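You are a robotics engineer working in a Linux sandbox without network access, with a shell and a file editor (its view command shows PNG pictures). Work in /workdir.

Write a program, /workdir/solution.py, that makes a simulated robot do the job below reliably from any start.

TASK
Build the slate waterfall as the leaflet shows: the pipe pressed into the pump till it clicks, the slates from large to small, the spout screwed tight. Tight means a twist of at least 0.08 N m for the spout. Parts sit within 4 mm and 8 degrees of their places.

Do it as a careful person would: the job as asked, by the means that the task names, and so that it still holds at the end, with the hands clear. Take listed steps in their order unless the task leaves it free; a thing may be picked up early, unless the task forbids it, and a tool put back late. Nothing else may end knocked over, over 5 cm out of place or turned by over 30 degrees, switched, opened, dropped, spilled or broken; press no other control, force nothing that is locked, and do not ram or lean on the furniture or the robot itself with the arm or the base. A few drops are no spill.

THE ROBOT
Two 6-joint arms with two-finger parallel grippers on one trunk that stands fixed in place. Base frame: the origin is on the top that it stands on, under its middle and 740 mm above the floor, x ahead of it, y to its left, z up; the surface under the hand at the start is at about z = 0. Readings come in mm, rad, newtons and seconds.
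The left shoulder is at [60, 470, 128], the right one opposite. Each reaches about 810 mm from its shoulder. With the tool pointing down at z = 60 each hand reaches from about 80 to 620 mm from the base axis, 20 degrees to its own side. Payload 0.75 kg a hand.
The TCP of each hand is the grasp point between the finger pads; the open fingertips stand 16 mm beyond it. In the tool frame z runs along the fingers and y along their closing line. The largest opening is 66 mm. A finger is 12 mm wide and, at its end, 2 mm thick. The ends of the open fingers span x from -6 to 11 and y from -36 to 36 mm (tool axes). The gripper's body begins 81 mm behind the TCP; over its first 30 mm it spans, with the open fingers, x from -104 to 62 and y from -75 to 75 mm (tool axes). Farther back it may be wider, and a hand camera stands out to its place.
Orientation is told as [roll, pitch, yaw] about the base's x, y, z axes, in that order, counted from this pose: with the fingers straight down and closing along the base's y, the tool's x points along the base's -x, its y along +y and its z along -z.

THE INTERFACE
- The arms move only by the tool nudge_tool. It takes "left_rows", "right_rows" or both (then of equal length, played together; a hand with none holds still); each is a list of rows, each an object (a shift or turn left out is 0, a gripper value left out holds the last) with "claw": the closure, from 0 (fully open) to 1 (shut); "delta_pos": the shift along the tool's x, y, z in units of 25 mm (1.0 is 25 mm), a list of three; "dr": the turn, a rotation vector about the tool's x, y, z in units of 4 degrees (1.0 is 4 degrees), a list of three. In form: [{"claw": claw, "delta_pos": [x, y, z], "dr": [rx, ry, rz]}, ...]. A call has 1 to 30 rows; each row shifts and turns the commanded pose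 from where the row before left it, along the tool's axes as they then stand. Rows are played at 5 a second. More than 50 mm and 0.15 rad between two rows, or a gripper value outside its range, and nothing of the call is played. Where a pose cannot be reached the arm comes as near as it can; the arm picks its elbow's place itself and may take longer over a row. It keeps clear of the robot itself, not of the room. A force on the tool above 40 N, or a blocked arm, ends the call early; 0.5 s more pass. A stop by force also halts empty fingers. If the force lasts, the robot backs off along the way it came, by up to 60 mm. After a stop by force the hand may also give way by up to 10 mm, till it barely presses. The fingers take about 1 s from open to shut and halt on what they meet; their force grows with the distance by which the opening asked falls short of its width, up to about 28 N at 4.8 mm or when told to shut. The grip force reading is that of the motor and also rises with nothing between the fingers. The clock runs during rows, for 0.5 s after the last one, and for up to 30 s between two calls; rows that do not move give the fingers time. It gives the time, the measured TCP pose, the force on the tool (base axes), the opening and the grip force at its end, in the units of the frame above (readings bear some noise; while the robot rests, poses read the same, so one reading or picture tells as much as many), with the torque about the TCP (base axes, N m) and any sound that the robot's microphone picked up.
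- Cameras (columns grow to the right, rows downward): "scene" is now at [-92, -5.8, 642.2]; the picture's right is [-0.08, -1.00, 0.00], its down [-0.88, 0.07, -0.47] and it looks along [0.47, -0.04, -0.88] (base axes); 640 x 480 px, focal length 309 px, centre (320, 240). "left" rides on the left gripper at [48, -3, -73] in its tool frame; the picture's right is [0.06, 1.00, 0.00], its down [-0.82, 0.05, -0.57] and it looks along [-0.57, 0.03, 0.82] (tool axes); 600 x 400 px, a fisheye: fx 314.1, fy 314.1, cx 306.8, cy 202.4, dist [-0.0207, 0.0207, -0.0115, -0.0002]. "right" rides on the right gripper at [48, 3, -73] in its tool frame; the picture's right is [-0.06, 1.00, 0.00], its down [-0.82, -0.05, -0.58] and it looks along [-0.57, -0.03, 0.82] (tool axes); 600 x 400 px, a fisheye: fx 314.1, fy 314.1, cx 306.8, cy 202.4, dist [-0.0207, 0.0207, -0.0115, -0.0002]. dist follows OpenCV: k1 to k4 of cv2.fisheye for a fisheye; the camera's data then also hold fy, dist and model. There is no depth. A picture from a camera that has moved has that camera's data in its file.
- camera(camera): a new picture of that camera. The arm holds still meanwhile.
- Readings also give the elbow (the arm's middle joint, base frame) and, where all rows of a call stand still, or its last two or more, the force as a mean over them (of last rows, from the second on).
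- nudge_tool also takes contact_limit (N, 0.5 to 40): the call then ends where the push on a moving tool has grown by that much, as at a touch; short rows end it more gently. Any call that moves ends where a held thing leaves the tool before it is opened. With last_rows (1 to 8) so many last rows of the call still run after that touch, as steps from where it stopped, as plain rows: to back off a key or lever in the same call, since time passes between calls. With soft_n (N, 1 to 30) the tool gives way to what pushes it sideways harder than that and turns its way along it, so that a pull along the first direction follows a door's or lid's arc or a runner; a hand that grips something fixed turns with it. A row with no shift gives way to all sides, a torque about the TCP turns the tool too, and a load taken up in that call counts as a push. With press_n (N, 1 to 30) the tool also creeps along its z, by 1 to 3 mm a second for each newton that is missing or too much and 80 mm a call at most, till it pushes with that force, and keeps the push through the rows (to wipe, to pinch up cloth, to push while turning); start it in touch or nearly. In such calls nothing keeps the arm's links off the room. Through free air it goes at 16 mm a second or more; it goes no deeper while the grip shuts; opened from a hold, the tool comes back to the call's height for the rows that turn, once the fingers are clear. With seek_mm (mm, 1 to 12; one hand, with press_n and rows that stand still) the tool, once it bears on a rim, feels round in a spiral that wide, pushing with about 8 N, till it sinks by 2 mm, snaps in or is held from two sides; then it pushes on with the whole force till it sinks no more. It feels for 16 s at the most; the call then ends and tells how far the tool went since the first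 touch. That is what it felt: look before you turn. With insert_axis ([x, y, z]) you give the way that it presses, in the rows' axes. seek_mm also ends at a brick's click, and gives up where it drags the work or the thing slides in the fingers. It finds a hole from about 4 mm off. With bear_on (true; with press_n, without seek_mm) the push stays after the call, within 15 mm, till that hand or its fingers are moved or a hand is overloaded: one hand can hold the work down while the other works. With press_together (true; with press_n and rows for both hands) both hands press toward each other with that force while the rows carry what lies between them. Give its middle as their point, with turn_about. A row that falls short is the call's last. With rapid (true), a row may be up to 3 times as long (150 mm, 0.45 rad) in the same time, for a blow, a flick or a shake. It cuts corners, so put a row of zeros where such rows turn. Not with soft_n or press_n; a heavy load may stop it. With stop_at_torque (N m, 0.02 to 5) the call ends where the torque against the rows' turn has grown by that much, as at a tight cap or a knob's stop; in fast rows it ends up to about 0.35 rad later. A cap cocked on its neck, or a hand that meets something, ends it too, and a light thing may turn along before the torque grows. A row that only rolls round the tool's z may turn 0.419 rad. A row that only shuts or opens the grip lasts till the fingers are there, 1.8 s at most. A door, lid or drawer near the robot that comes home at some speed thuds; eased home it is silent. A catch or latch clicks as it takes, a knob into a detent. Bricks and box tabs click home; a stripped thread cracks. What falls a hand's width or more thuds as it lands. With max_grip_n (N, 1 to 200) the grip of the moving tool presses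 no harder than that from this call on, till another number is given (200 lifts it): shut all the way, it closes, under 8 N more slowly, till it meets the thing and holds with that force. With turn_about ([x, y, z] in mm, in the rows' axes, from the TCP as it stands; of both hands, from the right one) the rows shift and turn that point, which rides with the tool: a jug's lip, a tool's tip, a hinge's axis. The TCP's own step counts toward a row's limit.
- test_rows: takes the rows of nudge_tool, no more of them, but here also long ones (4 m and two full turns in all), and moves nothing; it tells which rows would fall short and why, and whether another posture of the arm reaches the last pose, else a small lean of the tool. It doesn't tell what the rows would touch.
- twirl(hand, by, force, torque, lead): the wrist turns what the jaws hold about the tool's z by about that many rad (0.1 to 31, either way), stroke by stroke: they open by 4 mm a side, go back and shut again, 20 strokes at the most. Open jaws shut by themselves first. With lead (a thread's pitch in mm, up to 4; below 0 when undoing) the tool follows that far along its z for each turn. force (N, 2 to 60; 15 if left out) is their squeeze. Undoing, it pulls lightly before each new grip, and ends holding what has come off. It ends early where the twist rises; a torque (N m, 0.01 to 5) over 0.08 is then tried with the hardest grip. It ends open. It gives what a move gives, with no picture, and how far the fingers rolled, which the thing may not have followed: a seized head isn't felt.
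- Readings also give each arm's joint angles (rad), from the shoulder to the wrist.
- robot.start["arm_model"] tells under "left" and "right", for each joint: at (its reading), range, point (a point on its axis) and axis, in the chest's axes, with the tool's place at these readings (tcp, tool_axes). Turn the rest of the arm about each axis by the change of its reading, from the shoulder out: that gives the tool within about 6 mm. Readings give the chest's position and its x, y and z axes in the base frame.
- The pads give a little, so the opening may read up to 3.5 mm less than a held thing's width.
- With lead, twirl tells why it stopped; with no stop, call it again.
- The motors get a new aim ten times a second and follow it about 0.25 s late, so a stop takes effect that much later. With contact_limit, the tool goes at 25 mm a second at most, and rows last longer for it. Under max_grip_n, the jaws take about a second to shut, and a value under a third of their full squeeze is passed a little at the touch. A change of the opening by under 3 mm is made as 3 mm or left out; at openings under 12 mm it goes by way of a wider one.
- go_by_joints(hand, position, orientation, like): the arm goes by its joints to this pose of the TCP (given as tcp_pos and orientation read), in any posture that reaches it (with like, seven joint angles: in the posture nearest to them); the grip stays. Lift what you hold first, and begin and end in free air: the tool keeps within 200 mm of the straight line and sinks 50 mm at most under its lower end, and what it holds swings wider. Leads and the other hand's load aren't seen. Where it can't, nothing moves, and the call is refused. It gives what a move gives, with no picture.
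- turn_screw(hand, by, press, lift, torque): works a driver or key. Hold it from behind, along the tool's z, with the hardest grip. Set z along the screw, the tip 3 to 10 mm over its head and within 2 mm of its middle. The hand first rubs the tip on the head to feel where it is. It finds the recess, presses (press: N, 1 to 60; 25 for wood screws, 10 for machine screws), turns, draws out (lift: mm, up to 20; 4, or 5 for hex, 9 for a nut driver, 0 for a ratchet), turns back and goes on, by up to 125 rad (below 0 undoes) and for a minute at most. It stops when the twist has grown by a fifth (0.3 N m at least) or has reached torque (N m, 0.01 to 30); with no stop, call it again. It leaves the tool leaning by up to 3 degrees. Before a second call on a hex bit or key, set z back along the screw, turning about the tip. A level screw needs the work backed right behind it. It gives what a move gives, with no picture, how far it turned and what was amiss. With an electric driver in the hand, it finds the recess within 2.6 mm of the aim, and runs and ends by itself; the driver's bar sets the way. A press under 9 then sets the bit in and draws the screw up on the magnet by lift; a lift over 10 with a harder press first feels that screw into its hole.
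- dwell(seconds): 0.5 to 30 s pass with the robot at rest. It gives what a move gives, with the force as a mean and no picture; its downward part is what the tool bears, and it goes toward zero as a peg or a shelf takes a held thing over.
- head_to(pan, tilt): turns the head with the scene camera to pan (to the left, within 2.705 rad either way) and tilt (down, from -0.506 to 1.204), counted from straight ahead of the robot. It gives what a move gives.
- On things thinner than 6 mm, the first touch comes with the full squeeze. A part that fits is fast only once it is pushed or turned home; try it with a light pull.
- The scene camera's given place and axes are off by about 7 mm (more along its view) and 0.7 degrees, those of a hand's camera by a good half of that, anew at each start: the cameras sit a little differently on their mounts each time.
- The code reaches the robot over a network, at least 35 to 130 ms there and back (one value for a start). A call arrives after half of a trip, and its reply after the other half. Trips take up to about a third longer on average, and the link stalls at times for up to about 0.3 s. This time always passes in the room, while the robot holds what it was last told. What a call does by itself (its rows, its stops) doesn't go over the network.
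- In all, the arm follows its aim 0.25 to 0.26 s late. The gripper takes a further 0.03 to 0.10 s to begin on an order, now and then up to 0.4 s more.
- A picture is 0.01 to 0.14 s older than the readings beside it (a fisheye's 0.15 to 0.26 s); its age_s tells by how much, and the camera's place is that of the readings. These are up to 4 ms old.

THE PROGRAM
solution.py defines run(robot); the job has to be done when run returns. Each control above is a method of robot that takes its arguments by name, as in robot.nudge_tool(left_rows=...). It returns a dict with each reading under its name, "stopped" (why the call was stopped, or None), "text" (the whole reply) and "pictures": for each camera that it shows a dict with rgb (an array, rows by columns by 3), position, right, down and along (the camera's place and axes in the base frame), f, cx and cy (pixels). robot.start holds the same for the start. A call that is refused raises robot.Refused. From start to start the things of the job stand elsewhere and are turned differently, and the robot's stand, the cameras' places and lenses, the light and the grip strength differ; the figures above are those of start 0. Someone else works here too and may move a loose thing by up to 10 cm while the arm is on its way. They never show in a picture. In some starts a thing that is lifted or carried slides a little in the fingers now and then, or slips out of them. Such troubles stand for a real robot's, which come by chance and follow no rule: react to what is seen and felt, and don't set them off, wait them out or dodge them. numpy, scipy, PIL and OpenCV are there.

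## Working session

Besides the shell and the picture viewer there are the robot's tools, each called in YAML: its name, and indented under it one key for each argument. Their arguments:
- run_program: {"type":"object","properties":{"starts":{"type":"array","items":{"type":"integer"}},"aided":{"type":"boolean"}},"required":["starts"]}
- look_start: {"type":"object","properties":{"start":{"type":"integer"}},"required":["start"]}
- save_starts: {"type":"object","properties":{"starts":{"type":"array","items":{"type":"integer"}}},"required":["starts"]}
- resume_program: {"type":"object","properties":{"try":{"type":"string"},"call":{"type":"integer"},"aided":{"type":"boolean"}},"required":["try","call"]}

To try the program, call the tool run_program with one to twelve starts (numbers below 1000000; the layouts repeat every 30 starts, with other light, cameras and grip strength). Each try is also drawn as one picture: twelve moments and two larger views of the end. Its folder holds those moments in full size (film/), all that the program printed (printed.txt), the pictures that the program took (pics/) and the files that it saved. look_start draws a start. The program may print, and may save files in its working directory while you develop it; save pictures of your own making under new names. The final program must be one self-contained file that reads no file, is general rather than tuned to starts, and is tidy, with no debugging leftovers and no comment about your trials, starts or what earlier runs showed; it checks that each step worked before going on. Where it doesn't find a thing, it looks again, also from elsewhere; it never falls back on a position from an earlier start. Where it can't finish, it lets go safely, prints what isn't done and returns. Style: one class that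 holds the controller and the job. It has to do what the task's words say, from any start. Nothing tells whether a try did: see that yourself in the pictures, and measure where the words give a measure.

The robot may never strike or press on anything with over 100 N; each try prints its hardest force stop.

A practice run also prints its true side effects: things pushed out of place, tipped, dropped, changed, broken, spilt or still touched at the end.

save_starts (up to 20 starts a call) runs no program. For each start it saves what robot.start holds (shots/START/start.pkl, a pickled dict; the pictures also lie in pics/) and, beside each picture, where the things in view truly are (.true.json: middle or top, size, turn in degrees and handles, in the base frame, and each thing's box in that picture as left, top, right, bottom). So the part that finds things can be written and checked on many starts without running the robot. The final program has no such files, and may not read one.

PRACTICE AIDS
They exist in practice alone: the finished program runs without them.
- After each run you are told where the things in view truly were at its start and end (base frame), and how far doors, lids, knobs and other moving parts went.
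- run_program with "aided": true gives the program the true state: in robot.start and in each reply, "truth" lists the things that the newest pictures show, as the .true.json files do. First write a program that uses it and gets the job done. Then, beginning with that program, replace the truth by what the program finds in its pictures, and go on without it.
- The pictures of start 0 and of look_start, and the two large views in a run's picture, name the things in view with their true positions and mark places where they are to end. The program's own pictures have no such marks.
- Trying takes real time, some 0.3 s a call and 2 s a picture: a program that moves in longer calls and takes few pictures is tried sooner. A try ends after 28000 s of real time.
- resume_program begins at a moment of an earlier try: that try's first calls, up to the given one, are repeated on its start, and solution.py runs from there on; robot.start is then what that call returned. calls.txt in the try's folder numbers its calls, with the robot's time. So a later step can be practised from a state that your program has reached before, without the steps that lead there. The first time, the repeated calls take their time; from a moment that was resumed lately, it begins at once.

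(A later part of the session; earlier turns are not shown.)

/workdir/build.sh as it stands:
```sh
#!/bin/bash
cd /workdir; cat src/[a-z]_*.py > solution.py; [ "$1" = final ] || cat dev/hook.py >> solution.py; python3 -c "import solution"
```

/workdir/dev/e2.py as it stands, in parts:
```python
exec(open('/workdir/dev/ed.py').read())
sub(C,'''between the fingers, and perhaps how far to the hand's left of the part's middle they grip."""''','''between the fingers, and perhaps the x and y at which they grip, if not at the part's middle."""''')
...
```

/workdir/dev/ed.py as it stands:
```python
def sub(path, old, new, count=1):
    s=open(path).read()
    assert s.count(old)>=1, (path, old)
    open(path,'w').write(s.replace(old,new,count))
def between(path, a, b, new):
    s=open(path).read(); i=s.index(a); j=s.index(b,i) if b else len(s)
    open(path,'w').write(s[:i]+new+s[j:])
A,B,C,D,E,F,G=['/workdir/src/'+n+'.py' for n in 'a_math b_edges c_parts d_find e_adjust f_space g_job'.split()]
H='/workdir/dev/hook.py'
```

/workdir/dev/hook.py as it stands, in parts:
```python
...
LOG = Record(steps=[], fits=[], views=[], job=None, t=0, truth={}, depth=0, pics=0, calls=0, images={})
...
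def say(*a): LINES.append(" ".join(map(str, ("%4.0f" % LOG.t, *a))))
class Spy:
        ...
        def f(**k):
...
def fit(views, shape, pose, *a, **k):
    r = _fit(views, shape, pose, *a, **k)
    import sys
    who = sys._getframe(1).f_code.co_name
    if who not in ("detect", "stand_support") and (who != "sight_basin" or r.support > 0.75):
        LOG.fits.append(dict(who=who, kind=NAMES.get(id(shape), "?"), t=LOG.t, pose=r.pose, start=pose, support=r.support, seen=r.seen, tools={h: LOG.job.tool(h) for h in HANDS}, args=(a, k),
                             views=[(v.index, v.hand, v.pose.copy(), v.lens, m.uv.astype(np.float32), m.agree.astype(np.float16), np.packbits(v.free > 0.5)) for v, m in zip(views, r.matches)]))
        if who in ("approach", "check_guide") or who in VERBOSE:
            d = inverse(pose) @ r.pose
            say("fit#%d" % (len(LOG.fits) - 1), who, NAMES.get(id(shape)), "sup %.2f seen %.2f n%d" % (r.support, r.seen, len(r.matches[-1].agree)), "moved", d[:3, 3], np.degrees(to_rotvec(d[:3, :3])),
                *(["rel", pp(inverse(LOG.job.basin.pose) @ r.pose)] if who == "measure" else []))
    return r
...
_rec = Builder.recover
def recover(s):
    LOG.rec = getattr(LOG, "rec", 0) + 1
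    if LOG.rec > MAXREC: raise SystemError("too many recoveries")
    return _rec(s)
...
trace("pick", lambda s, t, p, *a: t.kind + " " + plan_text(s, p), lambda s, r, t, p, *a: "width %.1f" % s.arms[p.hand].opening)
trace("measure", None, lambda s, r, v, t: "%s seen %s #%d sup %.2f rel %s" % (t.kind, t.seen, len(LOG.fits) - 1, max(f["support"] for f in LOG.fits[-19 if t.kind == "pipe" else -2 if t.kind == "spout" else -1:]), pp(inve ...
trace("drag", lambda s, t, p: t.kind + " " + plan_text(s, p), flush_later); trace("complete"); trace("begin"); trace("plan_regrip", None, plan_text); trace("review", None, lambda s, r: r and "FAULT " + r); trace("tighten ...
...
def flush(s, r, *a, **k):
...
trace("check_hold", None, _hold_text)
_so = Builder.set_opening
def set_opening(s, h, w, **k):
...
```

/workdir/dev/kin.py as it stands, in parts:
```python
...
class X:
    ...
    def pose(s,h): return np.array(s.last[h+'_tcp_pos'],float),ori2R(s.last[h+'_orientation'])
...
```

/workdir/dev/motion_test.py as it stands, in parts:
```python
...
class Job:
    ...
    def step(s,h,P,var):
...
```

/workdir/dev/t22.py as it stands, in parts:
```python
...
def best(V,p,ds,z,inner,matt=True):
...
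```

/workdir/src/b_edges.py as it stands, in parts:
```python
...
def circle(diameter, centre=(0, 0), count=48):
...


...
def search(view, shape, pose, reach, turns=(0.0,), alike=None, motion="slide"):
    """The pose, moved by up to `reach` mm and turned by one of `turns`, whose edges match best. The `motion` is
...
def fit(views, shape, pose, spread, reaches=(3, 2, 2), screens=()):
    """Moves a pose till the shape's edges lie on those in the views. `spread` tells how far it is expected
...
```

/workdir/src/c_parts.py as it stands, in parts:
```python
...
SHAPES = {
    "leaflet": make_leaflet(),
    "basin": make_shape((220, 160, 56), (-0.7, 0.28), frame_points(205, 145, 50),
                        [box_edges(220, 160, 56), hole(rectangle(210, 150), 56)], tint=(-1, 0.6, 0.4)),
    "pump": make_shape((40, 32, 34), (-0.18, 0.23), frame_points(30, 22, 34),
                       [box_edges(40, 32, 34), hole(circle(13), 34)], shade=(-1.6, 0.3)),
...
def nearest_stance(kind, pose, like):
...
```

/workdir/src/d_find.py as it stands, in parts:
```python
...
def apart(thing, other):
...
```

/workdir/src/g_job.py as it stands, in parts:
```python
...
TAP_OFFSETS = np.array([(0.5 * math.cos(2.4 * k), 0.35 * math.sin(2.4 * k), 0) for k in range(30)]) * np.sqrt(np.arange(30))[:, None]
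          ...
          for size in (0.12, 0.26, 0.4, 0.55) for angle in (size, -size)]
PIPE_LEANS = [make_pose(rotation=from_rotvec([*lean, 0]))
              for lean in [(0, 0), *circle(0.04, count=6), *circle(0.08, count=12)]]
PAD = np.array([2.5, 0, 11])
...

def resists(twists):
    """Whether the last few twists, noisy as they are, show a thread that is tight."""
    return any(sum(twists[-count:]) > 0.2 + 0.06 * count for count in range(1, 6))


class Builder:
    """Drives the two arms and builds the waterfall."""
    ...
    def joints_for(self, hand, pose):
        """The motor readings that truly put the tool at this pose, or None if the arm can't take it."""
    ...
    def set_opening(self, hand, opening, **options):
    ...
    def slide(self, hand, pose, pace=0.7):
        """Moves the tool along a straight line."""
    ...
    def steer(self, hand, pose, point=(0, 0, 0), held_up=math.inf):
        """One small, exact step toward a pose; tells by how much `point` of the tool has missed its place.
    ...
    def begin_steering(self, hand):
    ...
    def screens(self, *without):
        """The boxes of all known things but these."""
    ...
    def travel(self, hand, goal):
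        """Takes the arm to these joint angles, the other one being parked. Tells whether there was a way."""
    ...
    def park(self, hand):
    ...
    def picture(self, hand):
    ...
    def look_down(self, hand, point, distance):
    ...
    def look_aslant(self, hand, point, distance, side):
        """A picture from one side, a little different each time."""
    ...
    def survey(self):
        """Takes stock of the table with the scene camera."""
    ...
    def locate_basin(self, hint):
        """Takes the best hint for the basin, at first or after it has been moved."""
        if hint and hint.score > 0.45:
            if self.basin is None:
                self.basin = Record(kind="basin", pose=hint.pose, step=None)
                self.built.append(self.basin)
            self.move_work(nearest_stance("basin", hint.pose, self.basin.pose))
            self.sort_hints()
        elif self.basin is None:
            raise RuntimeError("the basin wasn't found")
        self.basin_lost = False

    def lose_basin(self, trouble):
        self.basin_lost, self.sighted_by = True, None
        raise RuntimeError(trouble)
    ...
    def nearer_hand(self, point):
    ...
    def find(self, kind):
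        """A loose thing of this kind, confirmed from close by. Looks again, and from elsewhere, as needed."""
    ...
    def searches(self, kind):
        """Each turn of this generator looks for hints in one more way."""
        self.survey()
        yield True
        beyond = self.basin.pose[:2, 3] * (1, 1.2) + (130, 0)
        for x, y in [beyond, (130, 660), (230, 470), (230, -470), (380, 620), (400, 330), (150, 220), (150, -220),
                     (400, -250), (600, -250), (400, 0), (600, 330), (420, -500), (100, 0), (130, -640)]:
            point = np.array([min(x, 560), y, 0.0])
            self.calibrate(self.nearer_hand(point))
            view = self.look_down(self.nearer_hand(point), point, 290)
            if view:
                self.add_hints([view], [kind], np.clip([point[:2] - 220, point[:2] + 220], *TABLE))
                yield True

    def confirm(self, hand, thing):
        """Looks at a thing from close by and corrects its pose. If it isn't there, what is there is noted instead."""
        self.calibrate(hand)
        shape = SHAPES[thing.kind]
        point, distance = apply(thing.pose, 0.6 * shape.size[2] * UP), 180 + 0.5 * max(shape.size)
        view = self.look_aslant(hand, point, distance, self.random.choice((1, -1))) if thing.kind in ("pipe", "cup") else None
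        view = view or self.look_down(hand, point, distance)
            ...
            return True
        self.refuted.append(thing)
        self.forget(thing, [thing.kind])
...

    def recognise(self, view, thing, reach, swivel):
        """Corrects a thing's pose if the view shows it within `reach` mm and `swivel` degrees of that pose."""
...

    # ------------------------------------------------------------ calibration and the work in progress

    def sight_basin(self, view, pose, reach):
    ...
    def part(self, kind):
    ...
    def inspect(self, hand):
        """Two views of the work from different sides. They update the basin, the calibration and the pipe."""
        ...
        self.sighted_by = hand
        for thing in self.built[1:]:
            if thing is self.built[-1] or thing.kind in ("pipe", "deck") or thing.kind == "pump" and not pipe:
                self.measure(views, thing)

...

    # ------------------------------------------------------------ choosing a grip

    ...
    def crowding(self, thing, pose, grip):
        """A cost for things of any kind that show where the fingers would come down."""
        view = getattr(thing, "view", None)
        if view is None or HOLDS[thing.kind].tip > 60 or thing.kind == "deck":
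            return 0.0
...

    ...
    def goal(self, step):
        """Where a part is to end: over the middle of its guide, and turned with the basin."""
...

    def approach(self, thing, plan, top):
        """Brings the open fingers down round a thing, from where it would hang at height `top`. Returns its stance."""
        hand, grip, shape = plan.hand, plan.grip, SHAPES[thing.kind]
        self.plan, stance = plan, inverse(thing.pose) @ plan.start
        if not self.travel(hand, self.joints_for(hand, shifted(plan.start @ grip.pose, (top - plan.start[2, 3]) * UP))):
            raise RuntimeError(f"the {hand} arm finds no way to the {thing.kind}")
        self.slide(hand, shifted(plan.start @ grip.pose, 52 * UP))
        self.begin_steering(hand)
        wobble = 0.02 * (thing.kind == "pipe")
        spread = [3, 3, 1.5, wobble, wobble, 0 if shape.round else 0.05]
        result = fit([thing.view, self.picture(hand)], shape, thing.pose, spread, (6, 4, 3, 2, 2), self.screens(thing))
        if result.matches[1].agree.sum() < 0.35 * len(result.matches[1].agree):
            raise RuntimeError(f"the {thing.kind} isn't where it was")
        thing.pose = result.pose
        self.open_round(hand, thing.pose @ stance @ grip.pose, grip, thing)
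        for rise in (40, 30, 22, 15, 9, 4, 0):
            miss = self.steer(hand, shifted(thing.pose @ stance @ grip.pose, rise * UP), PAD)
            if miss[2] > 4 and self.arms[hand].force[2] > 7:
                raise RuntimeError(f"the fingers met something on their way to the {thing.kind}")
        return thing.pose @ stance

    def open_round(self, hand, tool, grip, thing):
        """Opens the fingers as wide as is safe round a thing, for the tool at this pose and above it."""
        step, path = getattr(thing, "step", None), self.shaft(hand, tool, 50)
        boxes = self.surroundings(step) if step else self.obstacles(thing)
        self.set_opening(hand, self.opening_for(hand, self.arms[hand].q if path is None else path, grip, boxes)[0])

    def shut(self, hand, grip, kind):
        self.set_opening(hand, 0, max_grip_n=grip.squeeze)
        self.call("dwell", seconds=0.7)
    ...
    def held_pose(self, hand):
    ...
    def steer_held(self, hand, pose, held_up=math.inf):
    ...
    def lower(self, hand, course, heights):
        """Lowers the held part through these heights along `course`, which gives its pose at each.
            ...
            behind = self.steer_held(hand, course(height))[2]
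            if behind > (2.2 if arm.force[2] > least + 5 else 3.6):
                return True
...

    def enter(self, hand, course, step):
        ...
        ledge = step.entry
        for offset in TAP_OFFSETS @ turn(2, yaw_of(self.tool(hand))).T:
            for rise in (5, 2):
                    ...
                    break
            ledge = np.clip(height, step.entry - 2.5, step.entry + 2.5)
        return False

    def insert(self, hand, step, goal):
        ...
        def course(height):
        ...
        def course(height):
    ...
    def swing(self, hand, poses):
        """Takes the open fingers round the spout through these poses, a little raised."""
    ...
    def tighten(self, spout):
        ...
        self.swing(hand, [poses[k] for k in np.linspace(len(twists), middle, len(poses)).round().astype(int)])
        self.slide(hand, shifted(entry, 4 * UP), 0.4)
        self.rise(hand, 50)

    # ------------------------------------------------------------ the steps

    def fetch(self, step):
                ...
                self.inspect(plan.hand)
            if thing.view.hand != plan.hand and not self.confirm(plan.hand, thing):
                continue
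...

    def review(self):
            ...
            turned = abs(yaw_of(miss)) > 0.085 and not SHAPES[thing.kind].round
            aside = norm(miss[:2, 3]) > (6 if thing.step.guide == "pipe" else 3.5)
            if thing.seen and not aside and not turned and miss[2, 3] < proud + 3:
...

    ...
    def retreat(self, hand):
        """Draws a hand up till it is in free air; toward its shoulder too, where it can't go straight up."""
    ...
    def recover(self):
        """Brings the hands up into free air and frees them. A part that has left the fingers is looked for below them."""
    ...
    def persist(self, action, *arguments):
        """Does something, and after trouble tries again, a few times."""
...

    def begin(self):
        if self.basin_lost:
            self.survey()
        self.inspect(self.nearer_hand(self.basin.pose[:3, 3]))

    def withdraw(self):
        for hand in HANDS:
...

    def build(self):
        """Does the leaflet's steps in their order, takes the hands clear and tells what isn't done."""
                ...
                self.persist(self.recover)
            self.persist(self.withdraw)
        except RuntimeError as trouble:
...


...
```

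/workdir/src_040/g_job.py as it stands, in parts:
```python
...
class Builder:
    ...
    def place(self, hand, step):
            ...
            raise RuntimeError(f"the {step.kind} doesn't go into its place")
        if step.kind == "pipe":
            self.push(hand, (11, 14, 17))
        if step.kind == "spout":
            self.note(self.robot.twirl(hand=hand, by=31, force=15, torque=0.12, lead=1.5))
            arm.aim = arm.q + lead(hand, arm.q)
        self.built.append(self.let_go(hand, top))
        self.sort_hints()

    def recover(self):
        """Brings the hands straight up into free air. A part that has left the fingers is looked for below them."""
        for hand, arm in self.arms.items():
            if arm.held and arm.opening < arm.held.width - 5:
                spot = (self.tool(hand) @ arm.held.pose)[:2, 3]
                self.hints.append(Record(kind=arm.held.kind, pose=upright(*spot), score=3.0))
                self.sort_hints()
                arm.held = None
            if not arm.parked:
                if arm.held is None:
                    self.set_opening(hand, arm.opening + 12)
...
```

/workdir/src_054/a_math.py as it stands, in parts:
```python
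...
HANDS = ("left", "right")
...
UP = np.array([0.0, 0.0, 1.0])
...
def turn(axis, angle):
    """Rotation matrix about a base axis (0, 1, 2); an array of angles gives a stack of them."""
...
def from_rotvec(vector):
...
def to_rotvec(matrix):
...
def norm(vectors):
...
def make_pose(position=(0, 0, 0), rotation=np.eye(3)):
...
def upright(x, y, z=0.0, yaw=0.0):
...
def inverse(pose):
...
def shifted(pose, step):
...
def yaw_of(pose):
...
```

```bash
cd /workdir; cat > /tmp/e1.py <<'E'
exec(open('/workdir/dev/ed.py').read())
# confirm
between(G,'        view = self.look_aslant(hand, point, distance, self.random.choice((1, -1)))','        self.refuted.append(thing)','''        side = self.random.choice((1, -1))
        view = self.look_aslant(hand, point, distance, side) if thing.kind in ("pipe", "cup") else None
        view = view or self.look_down(hand, point, distance)
        if view is None:
            raise RuntimeError(f"the {hand} hand can't get a view of the {thing.kind}")
        if self.recognise(view, thing, 22, 88):
            thing.views = [view]
            for other in self.loose:
                if other is not thing and apart(other, thing) < 220:
                    self.recognise(view, other, 16, 12)
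            if thing.kind == "pipe":
                thing.views += filter(None, [self.look_aslant(hand, point, distance, -side)])
                thing.pose = self.best_fit(thing.views, shape, thing, leanings(thing.pose), [1, 1, 0, 0.03, 0.03, 0]).pose
            return True
''')
sub(G,'''    # ------------------------------------------------------------ calibration and the work in progress
''','''    def best_fit(self, views, shape, thing, starts, spread):
        return max((fit(views, shape, start, spread, (6, 4, 3, 2, 2), self.screens(thing)) for start in starts),
                   key=lambda result: result.support)

    # ------------------------------------------------------------ calibration and the work in progress
''')
between(G,'PIPE_LEANS = [','PAD = ','')
sub(G,'def resists(twists):','''def leanings(pose):
    """The ways in which the pipe may lean from this foot."""
    return [make_pose(pose[:3, 3], from_rotvec([*lean, 0]) @ turn(2, yaw_of(pose)))
            for lean in [(0, 0), *circle(0.04, count=6), *circle(0.08, count=12), *circle(0.14, count=16)]]


def resists(twists):''')
between(G,'        for thing in self.built[1:]:\n            if thing is self.built[-1]','    # ------------------------------------------------------------ choosing a grip','''        watched = ("pump",) if not pipe else ("deck",) if self.part("spout") else ("deck", "pipe")
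        for thing in self.built[1:]:
            if thing is self.built[-1] or thing.kind in watched:
                self.measure(views, thing)

    def measure(self, views, thing):
        """Fits a built part, starting from its place, and notes whether it is seen there."""
        shape = SHAPES.get(f"built {thing.kind}", SHAPES[thing.kind])
        starts = [nearest_stance(thing.kind, self.goal(thing.step), thing.pose)]
        spread = [2, 2, 2, 0.02, 0.02, 0 if shape.round else 0.08]
        if thing.kind == "pipe":
            starts, spread = leanings(starts[0]), [0.7, 0.7, 0.7, 0.03, 0.03, 0]
        if thing.kind == "spout":
            starts = [search(view, shape, shifted(starts[0], rise * UP), 14) for rise in (0, 3.5, 7) for view in views]
        result = self.best_fit(views, shape, thing, starts, spread)
        thing.seen, thing.views = result.support > 0.45, views
        thing.pose = result.pose if thing.seen else starts[0]

''')
sub(G,'''        view = getattr(thing, "view", None)
''','''        view = getattr(thing, "views", [None])[0]
''')
sub(G,'if thing.view.hand != plan.hand','if thing.views[0].hand != plan.hand')
between(G,'    def approach(self, thing, plan, top):','    def open_round(','''    def approach(self, thing, plan, top):
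        """Brings the open fingers down round a thing, from where it would hang at height `top`. Returns its stance."""
        def tool(rise):
            return thing.pose @ upright(0, 0, rise) @ stance @ plan.grip.pose

        hand, self.plan, stance = plan.hand, plan, inverse(thing.pose) @ plan.start
        if not any(self.travel(hand, self.joints_for(hand, tool(top + extra - plan.start[2, 3]))) for extra in (0, 30, 60)):
            raise RuntimeError(f"the {hand} arm finds no way to the {thing.kind}")
        self.slide(hand, tool(52))
        self.begin_steering(hand)
        self.sight_closely(self.picture(hand), thing)
        self.open_round(hand, tool(0), plan.grip, thing)
        for rise in (40, 30, 22, 15, 9, 4, 0):
            if self.steer(hand, tool(rise), PAD)[2] > 4 and self.arms[hand].force[2] > 7:
                raise RuntimeError(f"the fingers met something on their way to the {thing.kind}")
        return thing.pose @ stance

    def sight_closely(self, view, thing):
        """Corrects a thing's pose by a view from just over it, together with its earlier views if they agree."""
        shape, wobble = SHAPES[thing.kind], 0.02 * (thing.kind == "pipe")
        spread = np.array([3, 3, 1.5, wobble, wobble, 0 if shape.round else 0.05])
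        starts = [thing.pose, search(view, shape, thing.pose, 7)]
        joint = self.best_fit([*thing.views, view], shape, thing, starts, spread)
        alone = self.best_fit([view], shape, thing, starts, spread * (1, 1, 0.4, 0.3, 0.3, 1))
        if alone.support < 0.4:
            raise RuntimeError(f"the {thing.kind} isn't where it was")
        thing.pose = joint.pose if joint.matches[-1].agree.mean() > alone.support - 0.1 else alone.pose

''')
sub(G,'''            if behind > (2.2 if arm.force[2] > least + 5 else 3.6):''','''            if behind > max(2.2, 6 - 0.75 * (arm.force[2] - least)):''')
sub(G,'''        for offset in TAP_OFFSETS @ turn(2, yaw_of(self.tool(hand))).T:''','''        for offset in TAP_OFFSETS[:8 if step.kind == "pipe" else None] @ turn(2, yaw_of(self.tool(hand))).T:''')
sub(G,'''            ledge = np.clip(height, step.entry - 2.5, step.entry + 2.5)
        return False
''','''            if step.kind == "pipe":
                self.steer_held(hand, course(step.entry + 8))
                self.sight_foot(hand, 0.8 * (height - step.entry))
            else:
                ledge = np.clip(height, step.entry - 2.5, step.entry + 2.5)
        return False

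    def sight_foot(self, hand, excess):
        """One picture can't tell whether the pipe has slid or swung in the fingers. Once a touch has told by how
        much its foot was thought too high, a picture gives the swing."""
        held, view = self.arms[hand].held, self.picture(hand)
        tool = self.tool(hand)
        starts = [tool @ held.pose @ upright(0, 0, 43 - excess) @ make_pose(rotation=turn(1, angle)) @ upright(0, 0, -43)
                  for angle in (0, 0.04, -0.04, 0.08, -0.08)]
        result = self.best_fit([view], SHAPES["held pipe"], held, starts, [0, 1, 0, 0.03, 0.05, 0])
        if result.support > 0.6:
            held.pose = inverse(tool) @ result.pose
''')
sub(G,'''        self.slide(hand, shifted(entry, 4 * UP), 0.4)
        self.rise(hand, 50)
''','''        self.slide(hand, shifted(entry, 4 * UP), 0.4)
        self.rise(hand, 50)
        self.part("pipe").pose = self.goal(self.part("pipe").step)
''')
sub(G,'''            aside = norm(miss[:2, 3]) > (6 if thing.step.guide == "pipe" else 3.5)''','''            aside = norm(miss[:2, 3]) > (6 if thing.step.guide == "pipe" else 3.5) + 2 * proud''')
sub(G,'''            self.survey()
        self.inspect(self.nearer_hand(self.basin.pose[:3, 3]))
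''','''            self.survey()
        self.inspect(self.nearer_hand(self.basin.pose[:3, 3]))
        self.find("pipe")
''')
sub(G,'''    def begin(self):
''','''    def begin(self):
        """Measures the basin, and the pipe, which stands in the way of whatever is taken near it."""
''')
sub(H,'''if who not in ("detect", "stand_support") and''','''if who in ("<genexpr>", "best_fit", "locate"):
        fr = sys._getframe(1)
        while fr.f_code.co_name in ("<genexpr>", "best_fit", "locate", "<listcomp>"): fr = fr.f_back
        who = fr.f_code.co_name
    if who not in ("detect", "stand_support") and''')
sub(H,'''if who in ("approach", "check_guide") or''','''if who in ("check_guide",) or''')
sub(H,'''max(f["support"] for f in LOG.fits[-19 if t.kind == "pipe" else -2 if t.kind == "spout" else -1:])''','''LOG.best.support''')
sub(H,'''% (t.kind, t.seen, len(LOG.fits) - 1,''','''% (t.kind, t.seen, LOG.best.n,''')
sub(H,'''        if who in ("check_guide",) or''','''        r.n = len(LOG.fits) - 1
        if who in ("check_guide",) or''')
sub(H,'''_so = Builder.set_opening''','''_bf = Builder.best_fit
def best_fit(s, *a):
    LOG.prev = getattr(LOG, "best", None); LOG.best = _bf(s, *a); return LOG.best
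Builder.best_fit = best_fit
_sc = Builder.sight_closely
def sight_closely(s, v, t):
    p = t.pose
    try: _sc(s, v, t)
    finally:
        d = inverse(p) @ t.pose
        say("closely", t.kind, "joint #%d %.2f alone #%d %.2f" % (LOG.prev.n, LOG.prev.matches[-1].agree.mean(), LOG.best.n, LOG.best.support), "ALONE" if t.pose is LOG.best.pose else "", "moved", d[:3, 3], np.degrees(to_rotvec(d[:3, :3])))
Builder.sight_closely = sight_closely
_sf = Builder.sight_foot
def sight_foot(s, h, e):
    p = s.arms[h].held.pose; _sf(s, h, e); d = inverse(p) @ s.arms[h].held.pose
    say("foot", flush(s, None), "excess %.1f #%d %.2f" % (e, LOG.best.n, LOG.best.support), "moved", d[:3, 3], np.degrees(to_rotvec(d[:3, :3])))
Builder.sight_foot = sight_foot
_so = Builder.set_opening''')
E
python3 /tmp/e1.py; cat st; cat mkexp; cat src/a_math.py | sed -n 1,110p
```

```text
#!/bin/bash
# st run...: short story of each run
for r in "$@"; do echo "## $(ls -d /workdir/runs/$r* | xargs basename) $(tail -2 /workdir/runs/$r*/printed.txt | tr '\n' ' ' | cut -c1-200)"
grep -E "TROUBLE|REPLY|REFUSED|SKIPPED|confirm -> False|insert -> False|ease_in|enter -> False|put_down|FAULT" /workdir/runs/$r*/log.txt | sed 's/; the commanded pose is now the measured one//; s/nudge_tool//' | cut -c1-${W:-170}
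grep "install ==" /workdir/runs/$r*/log.txt | awk '{printf "%s:%s ", $4, $1}'; echo; done
#!/bin/bash
# mkexp checkpoint.pkl exp.py
cd /workdir; cat src/[a-z]_*.py dev/hook.py > solution.py
python3 -c "import sys,zlib,base64; print('BLOB=%r' % base64.b64encode(zlib.compress(open('$1','rb').read())).decode())" >> solution.py
cat dev/$2 >> solution.py; python3 -c "import solution"; echo $1
"""Builds the slate waterfall: pump, jacket, pipe, deck, cups, slates with spacers, spout."""
import itertools
import math
from types import SimpleNamespace as Record

import cv2
import numpy as np
from scipy.spatial.transform import Rotation

# ---------------------------------------------------------------- poses and the arms' kinematics
# Lengths are in mm, angles in rad. A pose is a 4 x 4 matrix. Joint vectors leave out the
# dummy joint and count about the same axes on both arms.

HANDS = ("left", "right")
OTHER = {"left": "right", "right": "left"}
UP = np.array([0.0, 0.0, 1.0])
TOOL_DOWN = np.diag([-1.0, 1.0, -1.0])
SHOULDER = {"left": np.array([60.0, 470.0, 128.0]), "right": np.array([60.0, -470.0, 128.0])}
JOINT_SIGN = {"left": np.array([-1, 1, 1, -1, 1, -1]), "right": np.ones(6)}
JOINT_LOW = np.array([-3.0, -1.765, 0.35, -2.7, 0.22, -2.9])
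JOINT_HIGH = np.array([3.0, 1.17, 3.05, 2.7, 2.15, 2.9])
JOINT_STIFFNESS = np.array([300.0, 300.0, 300.0, 80.0, 80.0, 80.0])
UPPER_ARM = np.array([59.5, 0.0, 300.0])
FOREARM = 300.0
HAND_LENGTH = 199.8
FULL_OPENING = 66.0


def turn(axis, angle):
    """Rotation matrix about a base axis (0, 1, 2); an array of angles gives a stack of them."""
    angle = np.asarray(angle, float)
    out = np.zeros(angle.shape + (3, 3))
    i, j = (axis + 1) % 3, (axis + 2) % 3
    out[..., axis, axis] = 1
    out[..., i, i] = out[..., j, j] = np.cos(angle)
    out[..., j, i] = np.sin(angle)
    out[..., i, j] = -out[..., j, i]
    return out


def from_rotvec(vector):
    return Rotation.from_rotvec(vector).as_matrix()


def to_rotvec(matrix):
    return Rotation.from_matrix(matrix).as_rotvec()


def wrap(angle, period=2 * math.pi):
    return (angle + period / 2) % period - period / 2


def norm(vectors):
    return np.linalg.norm(vectors, axis=-1)


def make_pose(position=(0, 0, 0), rotation=np.eye(3)):
    pose = np.eye(4)
    pose[:3, :3], pose[:3, 3] = rotation, position
    return pose


def upright(x, y, z=0.0, yaw=0.0):
    return make_pose((x, y, z), turn(2, yaw))


def inverse(pose):
    return make_pose(-pose[:3, :3].T @ pose[:3, 3], pose[:3, :3].T)


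def apply(pose, points):
    return np.asarray(points, float) @ pose[:3, :3].T + pose[:3, 3]


def shifted(pose, step):
    return make_pose(pose[:3, 3] + step, pose[:3, :3])


def yaw_of(pose):
    return math.atan2(pose[1, 0], pose[0, 0])


def tilt_of(pose):
    return math.acos(min(1.0, abs(pose[2, 2])))


def tool_axes(heading, lean=0.0, roll=0.0):
    """Fingers down, the camera looking toward `heading`; `lean` swings the fingertips that way."""
    return turn(2, heading) @ turn(1, -lean) @ turn(0, roll) @ TOOL_DOWN


def facing(direction):
    """Axes whose z points along `direction`."""
    return turn(2, math.atan2(direction[1], direction[0])) @ turn(1, math.atan2(norm(direction[:2]), direction[2]))


def chain(hand, q):
    """Elbow, wrist, TCP and tool axes for joint angles q (one vector or a stack)."""
    q = np.asarray(q, float)
    upper = turn(2, q[..., 0]) @ turn(1, q[..., 1])
    fore = upper @ turn(1, q[..., 2])
    axes = fore @ turn(2, q[..., 3]) @ turn(1, q[..., 4]) @ turn(2, q[..., 5])
    elbow = SHOULDER[hand] + upper @ UPPER_ARM
    wrist = elbow + FOREARM * fore[..., 2]
    return elbow, wrist, wrist + HAND_LENGTH * axes[..., 2], axes


def forward(hand, q):
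    return make_pose(*chain(hand, q)[2:])
```

```bash
cd /workdir; cat > /tmp/e1.py <<'E'
exec(open('/workdir/dev/ed.py').read())
sub(G,', *circle(0.14, count=16)]]',']]')
between(G,'    def withdraw(self):','    def build(self):','''    def give_up(self, hand):
        """Lowers what can't be put down properly till it touches something, and lets go of it there."""
        arm, start = self.arms[hand], self.held_pose(hand)
        with contextlib.suppress(RuntimeError):
            self.begin_steering(hand)
            self.lower(hand, lambda height: shifted(start, (height - start[2, 3]) * UP), np.arange(start[2, 3], -10, -4))
        arm.held = None
        self.set_opening(hand, arm.opening + 16)
        self.retreat(hand)

    def withdraw(self):
        """Frees the hands and takes them to their rests."""
        self.basin_lost = False
        with contextlib.suppress(RuntimeError):
            self.recover()
        for hand in HANDS:
            if self.arms[hand].held:
                self.give_up(hand)
            self.park(hand)

''')
sub(G,'''            self.basin_lost = False
            if left:
                self.persist(self.recover)
            self.persist(self.withdraw)''','''            self.persist(self.withdraw)''')
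sub(A,'import itertools','import contextlib\nimport itertools')
sub(H,'''def recover(s):
    LOG.rec = getattr(LOG, "rec", 0) + 1''','''def recover(s):
    LOG.rec = getattr(LOG, "rec", 0) + (LOG.depth > 0 or bool(s.setbacks))''')
E
python3 /tmp/e1.py; ./build.sh
```

```text
(no output)
```

run_program:
  starts: [159,165,151,160,161,162]
  aided: true

```text
start 159: the program ran to its end; ended at 2107 s after 1617 calls; force stops 0; side effects: none; picture: runs/055_start159/film.png
truly, at the start (base frame, mm): waterfall basin middle [299.0, 54.0, 28.0], turned -26.0 degrees; cordless pump middle [314.0, 298.0, 17.0], turned 110.0 degrees; filter jacket middle [190.0, 352.0, 13.0], turned -4.0 degrees; basin deck middle [391.0, 436.0, 11.0], turned -170.0 degrees; largest slate middle [301.0, -198.0, 5.0], turned 10.0 degrees; spacer middle [229.0, -118.0, 7.0], turned 6.0 degrees; large slate middle [422.0, -372.0, 5.0], turned -1.0 degrees; spacer middle [375.0, -124.0, 7.0], turned -144.0 degrees; middle slate middle [104.0, -268.0, 5.0], turned -70.0 degrees; spacer middle [219.0, -333.0, 7.0], turned 147.0 degrees; small slate middle [608.0, -290.0, 5.0], turned -106.0 degrees; spacer middle [290.0, -296.0, 7.0], turned 84.0 degrees; smallest slate middle [119.0, 73.0, 5.0], turned -81.0 degrees; plant cup middle [128.0, -46.0, 33.0], turned 96.0 degrees; plant cup middle [478.0, -293.0, 33.0], turned -46.0 degrees; riser pipe middle [222.0, 423.0, 84.0], turned -101.0 degrees
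truly, at the end (base frame, mm): waterfall basin middle [299.0, 54.0, 28.0], turned -26.0 degrees; basin deck middle [300.0, 54.0, 57.0], turned 154.0 degrees; largest slate middle [300.0, 54.0, 72.0], turned 153.0 degrees; large slate middle [300.0, 55.0, 96.0], turned 34.0 degrees; middle slate middle [299.0, 55.0, 120.0], turned 94.0 degrees; small slate middle [300.0, 55.0, 144.0], turned -6.0 degrees; smallest slate middle [299.0, 55.0, 168.0], turned -118.0 degrees; plant cup middle [390.0, 60.0, 56.0], turned 158.0 degrees; plant cup middle [209.0, 48.0, 56.0], turned -84.0 degrees; spout middle [299.0, 54.0, 189.0], turned -85.0 degrees; tamper head middle [105.0, 685.0, 21.0], turned -90.0 degrees; wiper head middle [5.0, 685.0, 23.0], turned -90.0 degrees; cottage middle [200.0, -635.0, 26.0], turned -90.0 degrees; rake head middle [55.0, 745.0, 22.0], turned -90.0 degrees; cottage roof middle [200.0, -540.0, 16.0], turned -90.0 degrees; fir trunk middle [285.0, -645.0, 34.0], turned -90.0 degrees
The waterfall is built.
rec 3 tests 200 END t=2107 cpu=59 pics=165

start 165: the program ran to its end; ended at 1874 s after 1393 calls; force stops 0; side effects: none; picture: runs/055_start165/film.png
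truly, at the start (base frame, mm): waterfall basin middle [385.0, 252.0, 28.0], turned -89.0 degrees; cordless pump middle [267.0, 507.0, 17.0], turned 106.0 degrees; filter jacket middle [175.0, 720.0, 13.0], turned 107.0 degrees; basin deck middle [411.0, 511.0, 11.0], turned -96.0 degrees; largest slate middle [225.0, 219.0, 5.0], turned -89.0 degrees; spacer middle [259.0, 31.0, 7.0], turned 41.0 degrees; large slate middle [122.0, 318.0, 5.0], turned -123.0 degrees; spacer middle [74.0, 170.0, 7.0], turned 28.0 degrees; middle slate middle [386.0, 12.0, 5.0], turned 132.0 degrees; spacer middle [567.0, -171.0, 7.0], turned -160.0 degrees; small slate middle [391.0, -146.0, 5.0], turned -105.0 degrees; spacer middle [93.0, 31.0, 7.0], turned -85.0 degrees; smallest slate middle [559.0, -73.0, 5.0], turned -154.0 degrees; plant cup middle [198.0, 46.0, 33.0], turned -124.0 degrees; plant cup middle [243.0, -113.0, 33.0], turned 144.0 degrees; riser pipe middle [228.0, 593.0, 84.0], turned -87.0 degrees
truly, at the end (base frame, mm): waterfall basin middle [385.0, 252.0, 28.0], turned -89.0 degrees; basin deck middle [385.0, 251.0, 57.0], turned 91.0 degrees; largest slate middle [386.0, 252.0, 72.0], turned -90.0 degrees; large slate middle [385.0, 252.0, 96.0], turned 152.0 degrees; middle slate middle [386.0, 252.0, 120.0], turned -149.0 degrees; spacer middle [386.0, 252.0, 156.0], turned -17.0 degrees; small slate middle [386.0, 252.0, 144.0], turned -69.0 degrees; smallest slate middle [386.0, 252.0, 168.0], turned 180.0 degrees; plant cup middle [338.0, 329.0, 56.0], turned -150.0 degrees; plant cup middle [433.0, 174.0, 56.0], turned -115.0 degrees; spout middle [385.0, 252.0, 189.0], turned 123.0 degrees; pipe holder middle [228.0, 593.0, 15.0], turned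 -87.0 degrees; garden base middle [305.0, -580.0, 12.0], turned -90.0 degrees; wiper head middle [55.0, 935.0, 23.0], turned -90.0 degrees; cottage middle [250.0, -385.0, 26.0], turned -90.0 degrees; rake head middle [105.0, 995.0, 22.0], turned -90.0 degrees
The waterfall is built.
rec 1 tests 25 END t=1874 cpu=56 pics=153

start 151: the program ran to its end; ended at 2042 s after 1475 calls; force stops 0; side effects: none; picture: runs/055_start151/film.png
truly, at the start (base frame, mm): waterfall basin middle [310.0, 139.0, 28.0], turned -90.0 degrees; cordless pump middle [447.0, 311.0, 17.0], turned 174.0 degrees; filter jacket middle [196.0, 343.0, 13.0], turned -169.0 degrees; basin deck middle [438.0, 532.0, 11.0], turned 5.0 degrees; largest slate middle [104.0, 143.0, 5.0], turned -57.0 degrees; spacer middle [327.0, -284.0, 7.0], turned -16.0 degrees; large slate middle [550.0, -127.0, 5.0], turned -92.0 degrees; spacer middle [280.0, -36.0, 7.0], turned -157.0 degrees; middle slate middle [33.0, -156.0, 5.0], turned -132.0 degrees; spacer middle [461.0, 141.0, 7.0], turned 38.0 degrees; small slate middle [450.0, -200.0, 5.0], turned 178.0 degrees; spacer middle [103.0, 35.0, 7.0], turned -63.0 degrees; smallest slate middle [454.0, 88.0, 5.0], turned -180.0 degrees; plant cup middle [352.0, -42.0, 33.0], turned -48.0 degrees; plant cup middle [500.0, -269.0, 33.0], turned 146.0 degrees; riser pipe middle [242.0, 485.0, 84.0], turned -124.0 degrees
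truly, at the end (base frame, mm): waterfall basin middle [310.0, 139.0, 28.0], turned -91.0 degrees; basin deck middle [311.0, 138.0, 57.0], turned 89.0 degrees; largest slate middle [311.0, 139.0, 72.0], turned -91.0 degrees; large slate middle [311.0, 139.0, 96.0], turned -31.0 degrees; middle slate middle [310.0, 139.0, 120.0], turned 28.0 degrees; small slate middle [311.0, 139.0, 144.0], turned -71.0 degrees; spacer middle [311.0, 139.0, 156.0], turned 41.0 degrees; smallest slate middle [311.0, 139.0, 168.0], turned 177.0 degrees; plant cup middle [266.0, 217.0, 56.0], turned -95.0 degrees; plant cup middle [356.0, 61.0, 56.0], turned -79.0 degrees; spout middle [310.0, 139.0, 189.0], turned -92.0 degrees; wiper head middle [55.0, 835.0, 23.0], turned -90.0 degrees; garden base middle [305.0, -680.0, 12.0], turned -90.0 degrees; cottage middle [250.0, -485.0, 26.0], turned -90.0 degrees; pipe holder middle [241.0, 485.0, 15.0], turned -124.0 degrees; brush head middle [5.0, 895.0, 20.0], turned -90.0 degrees
The waterfall is built.
rec 2 tests 20 END t=2042 cpu=57 pics=175

start 160: the program ran to its end; ended at 1752 s after 1320 calls; force stops 0; side effects: none; picture: runs/055_start160/film.png
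truly, at the start (base frame, mm): waterfall basin middle [300.0, 7.0, 28.0], turned -95.0 degrees; cordless pump middle [463.0, 42.0, 17.0], turned -125.0 degrees; filter jacket middle [189.0, 269.0, 13.0], turned -119.0 degrees; basin deck middle [351.0, 245.0, 11.0], turned 87.0 degrees; largest slate middle [263.0, -223.0, 5.0], turned -114.0 degrees; spacer middle [467.0, -69.0, 7.0], turned 158.0 degrees; large slate middle [436.0, -511.0, 5.0], turned 22.0 degrees; spacer middle [458.0, -268.0, 7.0], turned -43.0 degrees; middle slate middle [382.0, -196.0, 5.0], turned 118.0 degrees; spacer middle [471.0, -116.0, 7.0], turned 107.0 degrees; small slate middle [260.0, -360.0, 5.0], turned -28.0 degrees; spacer middle [148.0, -236.0, 7.0], turned 46.0 degrees; smallest slate middle [216.0, -453.0, 5.0], turned -113.0 degrees; plant cup middle [155.0, -130.0, 33.0], turned -171.0 degrees; plant cup middle [504.0, -424.0, 33.0], turned -85.0 degrees; riser pipe middle [187.0, 370.0, 84.0], turned -118.0 degrees
truly, at the end (base frame, mm): waterfall basin middle [300.0, 6.0, 28.0], turned -95.0 degrees; basin deck middle [300.0, 6.0, 57.0], turned 85.0 degrees; largest slate middle [300.0, 7.0, 72.0], turned -96.0 degrees; large slate middle [300.0, 6.0, 96.0], turned -35.0 degrees; middle slate middle [300.0, 6.0, 120.0], turned 24.0 degrees; small slate middle [299.0, 6.0, 144.0], turned 105.0 degrees; spacer middle [300.0, 6.0, 156.0], turned 56.0 degrees; smallest slate middle [300.0, 6.0, 168.0], turned -6.0 degrees; plant cup middle [339.0, -75.0, 56.0], turned -85.0 degrees; plant cup middle [261.0, 88.0, 56.0], turned 46.0 degrees; spout middle [300.0, 7.0, 189.0], turned 157.0 degrees; wiper head middle [55.0, 635.0, 23.0], turned -90.0 degrees; rake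 head middle [105.0, 695.0, 22.0], turned -90.0 degrees; brush head middle [5.0, 695.0, 20.0], turned -90.0 degrees; cottage middle [250.0, -685.0, 26.0], turned -90.0 degrees; green tool handle middle [45.0, 800.0, 8.0], turned -90.0 degrees
The waterfall is built.
rec 2 tests 45 END t=1752 cpu=47 pics=141

start 161: the program ran to its end; ended at 2370 s after 1768 calls; force stops 0; side effects: none; picture: runs/055_start161/film.png
truly, at the start (base frame, mm): waterfall basin middle [310.0, 112.0, 28.0], turned -87.0 degrees; cordless pump middle [278.0, 278.0, 17.0], turned 105.0 degrees; filter jacket middle [151.0, 51.0, 13.0], turned -144.0 degrees; basin deck middle [400.0, 350.0, 11.0], turned -90.0 degrees; largest slate middle [291.0, -196.0, 5.0], turned 148.0 degrees; spacer middle [494.0, -168.0, 7.0], turned -71.0 degrees; large slate middle [415.0, -75.0, 5.0], turned -81.0 degrees; spacer middle [222.0, -365.0, 7.0], turned -172.0 degrees; middle slate middle [268.0, -83.0, 5.0], turned -172.0 degrees; spacer middle [451.0, 177.0, 7.0], turned 42.0 degrees; small slate middle [395.0, -421.0, 5.0], turned -65.0 degrees; spacer middle [510.0, -318.0, 7.0], turned -173.0 degrees; smallest slate middle [72.0, -298.0, 5.0], turned -104.0 degrees; plant cup middle [48.0, -102.0, 33.0], turned 123.0 degrees; plant cup middle [448.0, -330.0, 33.0], turned 75.0 degrees; riser pipe middle [156.0, 325.0, 84.0], turned -62.0 degrees
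truly, at the end (base frame, mm): waterfall basin middle [310.0, 112.0, 28.0], turned -87.0 degrees; basin deck middle [311.0, 112.0, 57.0], turned -87.0 degrees; largest slate middle [311.0, 112.0, 72.0], turned -87.0 degrees; large slate middle [311.0, 112.0, 96.0], turned -27.0 degrees; spacer middle [311.0, 112.0, 156.0], turned 88.0 degrees; middle slate middle [311.0, 112.0, 120.0], turned -147.0 degrees; small slate middle [310.0, 112.0, 144.0], turned -66.0 degrees; smallest slate middle [311.0, 112.0, 168.0], turned 1.0 degrees; plant cup middle [361.0, 36.0, 56.0], turned 79.0 degrees; plant cup middle [261.0, 188.0, 56.0], turned -57.0 degrees; spout middle [310.0, 112.0, 189.0], turned 107.0 degrees; wiper head middle [55.0, 735.0, 23.0], turned -90.0 degrees; rake head middle [105.0, 795.0, 22.0], turned -90.0 degrees; cottage middle [250.0, -585.0, 26.0], turned -90.0 degrees; brush head middle [5.0, 795.0, 20.0], turned -90.0 degrees; fir trunk middle [335.0, -595.0, 34.0], turned -90.0 degrees
The waterfall is built.
rec 5 tests 116 END t=2370 cpu=71 pics=204

start 162: the program ran to its end; ended at 1699 s after 1393 calls; force stops 0; side effects: fairy chimney tipped; fairy chimney was pushed out of place; picture: runs/055_start162/film.png
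truly, at the start (base frame, mm): waterfall basin middle [305.0, -10.0, 28.0], turned -90.0 degrees; cordless pump middle [480.0, 368.0, 17.0], turned 65.0 degrees; filter jacket middle [179.0, 255.0, 13.0], turned 120.0 degrees; basin deck middle [362.0, 211.0, 11.0], turned 8.0 degrees; largest slate middle [146.0, -216.0, 5.0], turned 171.0 degrees; spacer middle [507.0, -375.0, 7.0], turned 74.0 degrees; large slate middle [127.0, 21.0, 5.0], turned -163.0 degrees; spacer middle [306.0, -525.0, 7.0], turned -111.0 degrees; middle slate middle [447.0, -75.0, 5.0], turned -15.0 degrees; spacer middle [361.0, -425.0, 7.0], turned 51.0 degrees; small slate middle [447.0, -196.0, 5.0], turned -11.0 degrees; spacer middle [510.0, -268.0, 7.0], turned 59.0 degrees; smallest slate middle [275.0, -454.0, 5.0], turned 136.0 degrees; plant cup middle [164.0, -311.0, 33.0], turned -69.0 degrees; plant cup middle [412.0, -315.0, 33.0], turned -12.0 degrees; riser pipe middle [283.0, 354.0, 84.0], turned -68.0 degrees
truly, at the end (base frame, mm): waterfall basin middle [305.0, -10.0, 28.0], turned -90.0 degrees; basin deck middle [305.0, -9.0, 57.0], turned 90.0 degrees; largest slate middle [306.0, -10.0, 72.0], turned -90.0 degrees; large slate middle [306.0, -10.0, 96.0], turned -30.0 degrees; spacer middle [305.0, -9.0, 108.0], turned 9.0 degrees; middle slate middle [306.0, -10.0, 120.0], turned 30.0 degrees; small slate middle [306.0, -10.0, 144.0], turned 109.0 degrees; smallest slate middle [306.0, -10.0, 168.0], turned 0.0 degrees; plant cup middle [260.0, 69.0, 56.0], turned -34.0 degrees; plant cup middle [351.0, -87.0, 56.0], turned 152.0 degrees; riser pipe middle [305.0, -10.0, 105.0], turned -39.0 degrees; spout middle [305.0, -10.0, 189.0], turned -111.0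 degrees; wiper head middle [55.0, 635.0, 23.0], turned -90.0 degrees; rake head middle [105.0, 695.0, 22.0], turned -90.0 degrees; brush head middle [5.0, 695.0, 20.0], turned -90.0 degrees; cottage middle [250.0, -685.0, 26.0], turned -90.0 degrees
The waterfall is built.
rec 1 tests 127 END t=1699 cpu=49 pics=142
```

```bash
cd /workdir; W=150 ./st 055_start159 055_start165 055_start151 055_start160 055_start161 055_start162 | grep -v "^pump:"; grep -h "foot" runs/055*/log.txt | cut -c1-250; grep -h ALONE runs/055*/log.txt | cut -c1-200
```

```text
## 055_start159 The waterfall is built. rec 3 tests 200 END t=2107 cpu=59 pics=165 
 357 REPLY  None ['heard: snap']
 738 REPLY  stopped in row 6 (right hand): the held thing left the tool []
 738 TROUBLE in pick the right arm was stopped: stopped in row 6 (right hand): the held thing left the tool
 771 put_down (125.0 -100.0 0.0 y45.0 t0.0)
1315 put_down (150.0 -100.0 0.0 y90.0 t0.0)
1497 REPLY  stopped in row 9 (right hand): the held thing left the tool []
1497 TROUBLE in pick the right arm was stopped: stopped in row 9 (right hand): the held thing left the tool
## 055_start165 The waterfall is built. rec 1 tests 25 END t=1874 cpu=56 pics=153 
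 116 REPLY  None ['left hand out of reach, approached as far as the arm can: row 6 (row 6: joint 5 at its end (1 is at the shoulder); short by 9.0 mm 
 372 REPLY  None ['heard: snap']
 463 ease_in -> True(384.7 256.1 45.8 y-88.9 t0.2)
1131 put_down (175.0 0.0 0.0 y90.0 t0.0)
1260 put_down (150.0 0.0 0.0 y105.0 t0.0)
1389 put_down (150.0 0.0 0.0 y180.0 t0.0)
## 055_start151 The waterfall is built. rec 2 tests 20 END t=2042 cpu=57 pics=175 
 347 TROUBLE in complete the pipe hasn't clicked
 385 REPLY  None ['heard: snap']
 488 ease_in -> True(311.6 145.3 45.4 y-89.9 t0.3)
 929 put_down (150.0 -25.0 0.0 y135.0 t0.0)
1338 put_down (150.0 -25.0 0.0 y90.0 t0.0)
1446 confirm -> False right spacer (268.8 -421.8 0.0 y0.0 t0.0) 0.51 #752
1450 confirm -> False right spacer (261.5 -386.7 0.0 y0.0 t0.0) 0.49 #753
1453 confirm -> False right spacer (247.2 -409.2 0.0 y0.0 t0.0) 0.46 #754
1472 confirm -> False right spacer (245.0 -407.9 0.0 y0.0 t0.0) 0.50 #755 true cottage roof [250.0, -390.0, 16.0] y-90
1476 confirm -> False right spacer (272.8 -418.8 0.0 y0.0 t0.0) 0.48 #756
1479 confirm -> False right spacer (248.6 -379.7 0.0 y0.0 t0.0) 0.46 #757 true cottage roof [250.0, -390.0, 16.0] y-90
## 055_start160 The waterfall is built. rec 2 tests 45 END t=1752 cpu=47 pics=141 
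 344 REPLY  None ['heard: snap']
 382 TROUBLE in pick the fingers met something on their way to the deck
 467 ease_in -> True(305.1 4.2 45.7 y84.8 t0.3)
## 055_start161 The waterfall is built. rec 5 tests 116 END t=2370 cpu=71 pics=204 
 345 REPLY  None ['heard: snap']
 433 ease_in -> True(311.9 113.8 45.0 y93.5 t0.4)
 513 confirm -> False right cup (365.9 -630.3 0.0 y0.0 t0.0) 0.68 #263
 567 insert -> False rel (2.0 -0.1 54.0 y0.4 t1.0)
 574 insert -> False rel (-0.0 -0.1 52.6 y0.4 t0.7)
 581 insert -> False rel (1.5 0.2 53.7 y0.2 t0.7)
 583 TROUBLE in place the cup doesn't go into its place
 586 put_down (125.0 -100.0 0.0 y-135.0 t0.0)
 906 insert -> False rel (0.6 0.7 1.0 y0.1 t0.3)
 923 insert -> False rel (0.8 -0.0 1.1 y-0.2 t0.1)
 940 insert -> False rel (1.3 0.5 0.9 y0.0 t0.5)
 942 TROUBLE in place the cup doesn't go into its place
 943 put_down (75.0 150.0 0.0 y90.0 t0.0)
1107 TROUBLE in pick the fingers didn't get the largest slate
1123 confirm -> False right largest slate (290.4 -194.1 1.1 y148.0 t0.0) 1.88 #525
1335 put_down (150.0 0.0 0.0 y90.0 t0.0)
1680 REPLY  stopped in row 6 (right hand): the held thing left the tool []
1680 TROUBLE in pick the right arm was stopped: stopped in row 6 (right hand): the held thing left the tool
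1857 put_down (125.0 -150.0 0.0 y90.0 t0.0)
## 055_start162 The waterfall is built. rec 1 tests 127 END t=1699 cpu=49 pics=142 
 395 REPLY  None ['heard: snap']
 483 ease_in -> True(307.8 -10.5 45.5 y-89.6 t0.2)
 418 closely deck joint #210 0.67 alone #212 0.90 ALONE moved [ 1.6 -0.7 -2.1] [ 0.  0. -0.]
 585 closely cup joint #312 0.73 alone #314 0.85 ALONE moved [-1.2 -1.8  0.3] [0. 0. 0.]
1084 closely spacer joint #602 0.66 alone #603 0.78 ALONE moved [-0.7  0.5 -0.2] [0. 0. 0.]
1741 closely spout joint #895 0.80 alone #897 0.92 ALONE moved [ 0.1  0.9 -0.1] [0. 0. 0.]
 405 closely deck joint #212 0.77 alone #214 0.91 ALONE moved [1.  0.4 0.1] [0.  0.  0.1]
1087 closely spacer joint #587 0.68 alone #588 0.84 ALONE moved [-0.5 -1.5 -0.3] [0. 0. 0.]
 331 closely pipe joint #155 0.72 alone #157 0.90 ALONE moved [-0.4 -0.1  0. ] [-0.2 -0.1  0. ]
1136 closely largest slate joint #531 0.69 alone #533 0.97 ALONE moved [ 1.   2.  -0.2] [0.  0.  0.7]
 294 closely pipe joint #121 0.77 alone #123 0.90 ALONE moved [ 0.7 -0.  -0. ] [ 0.1  0.1 -0. ]
 404 closely deck joint #184 0.80 alone #186 0.91 ALONE moved [-0.2 -1.1 -1.2] [0.  0.  0.1]
 766 closely spacer joint #387 0.63 alone #389 0.76 ALONE moved [-0.7  0.9  0.2] [0. 0. 0.]
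1247 closely spacer joint #635 0.55 alone #636 0.65 ALONE moved [-1.1  0.1 -0. ] [0. 0. 0.]
```

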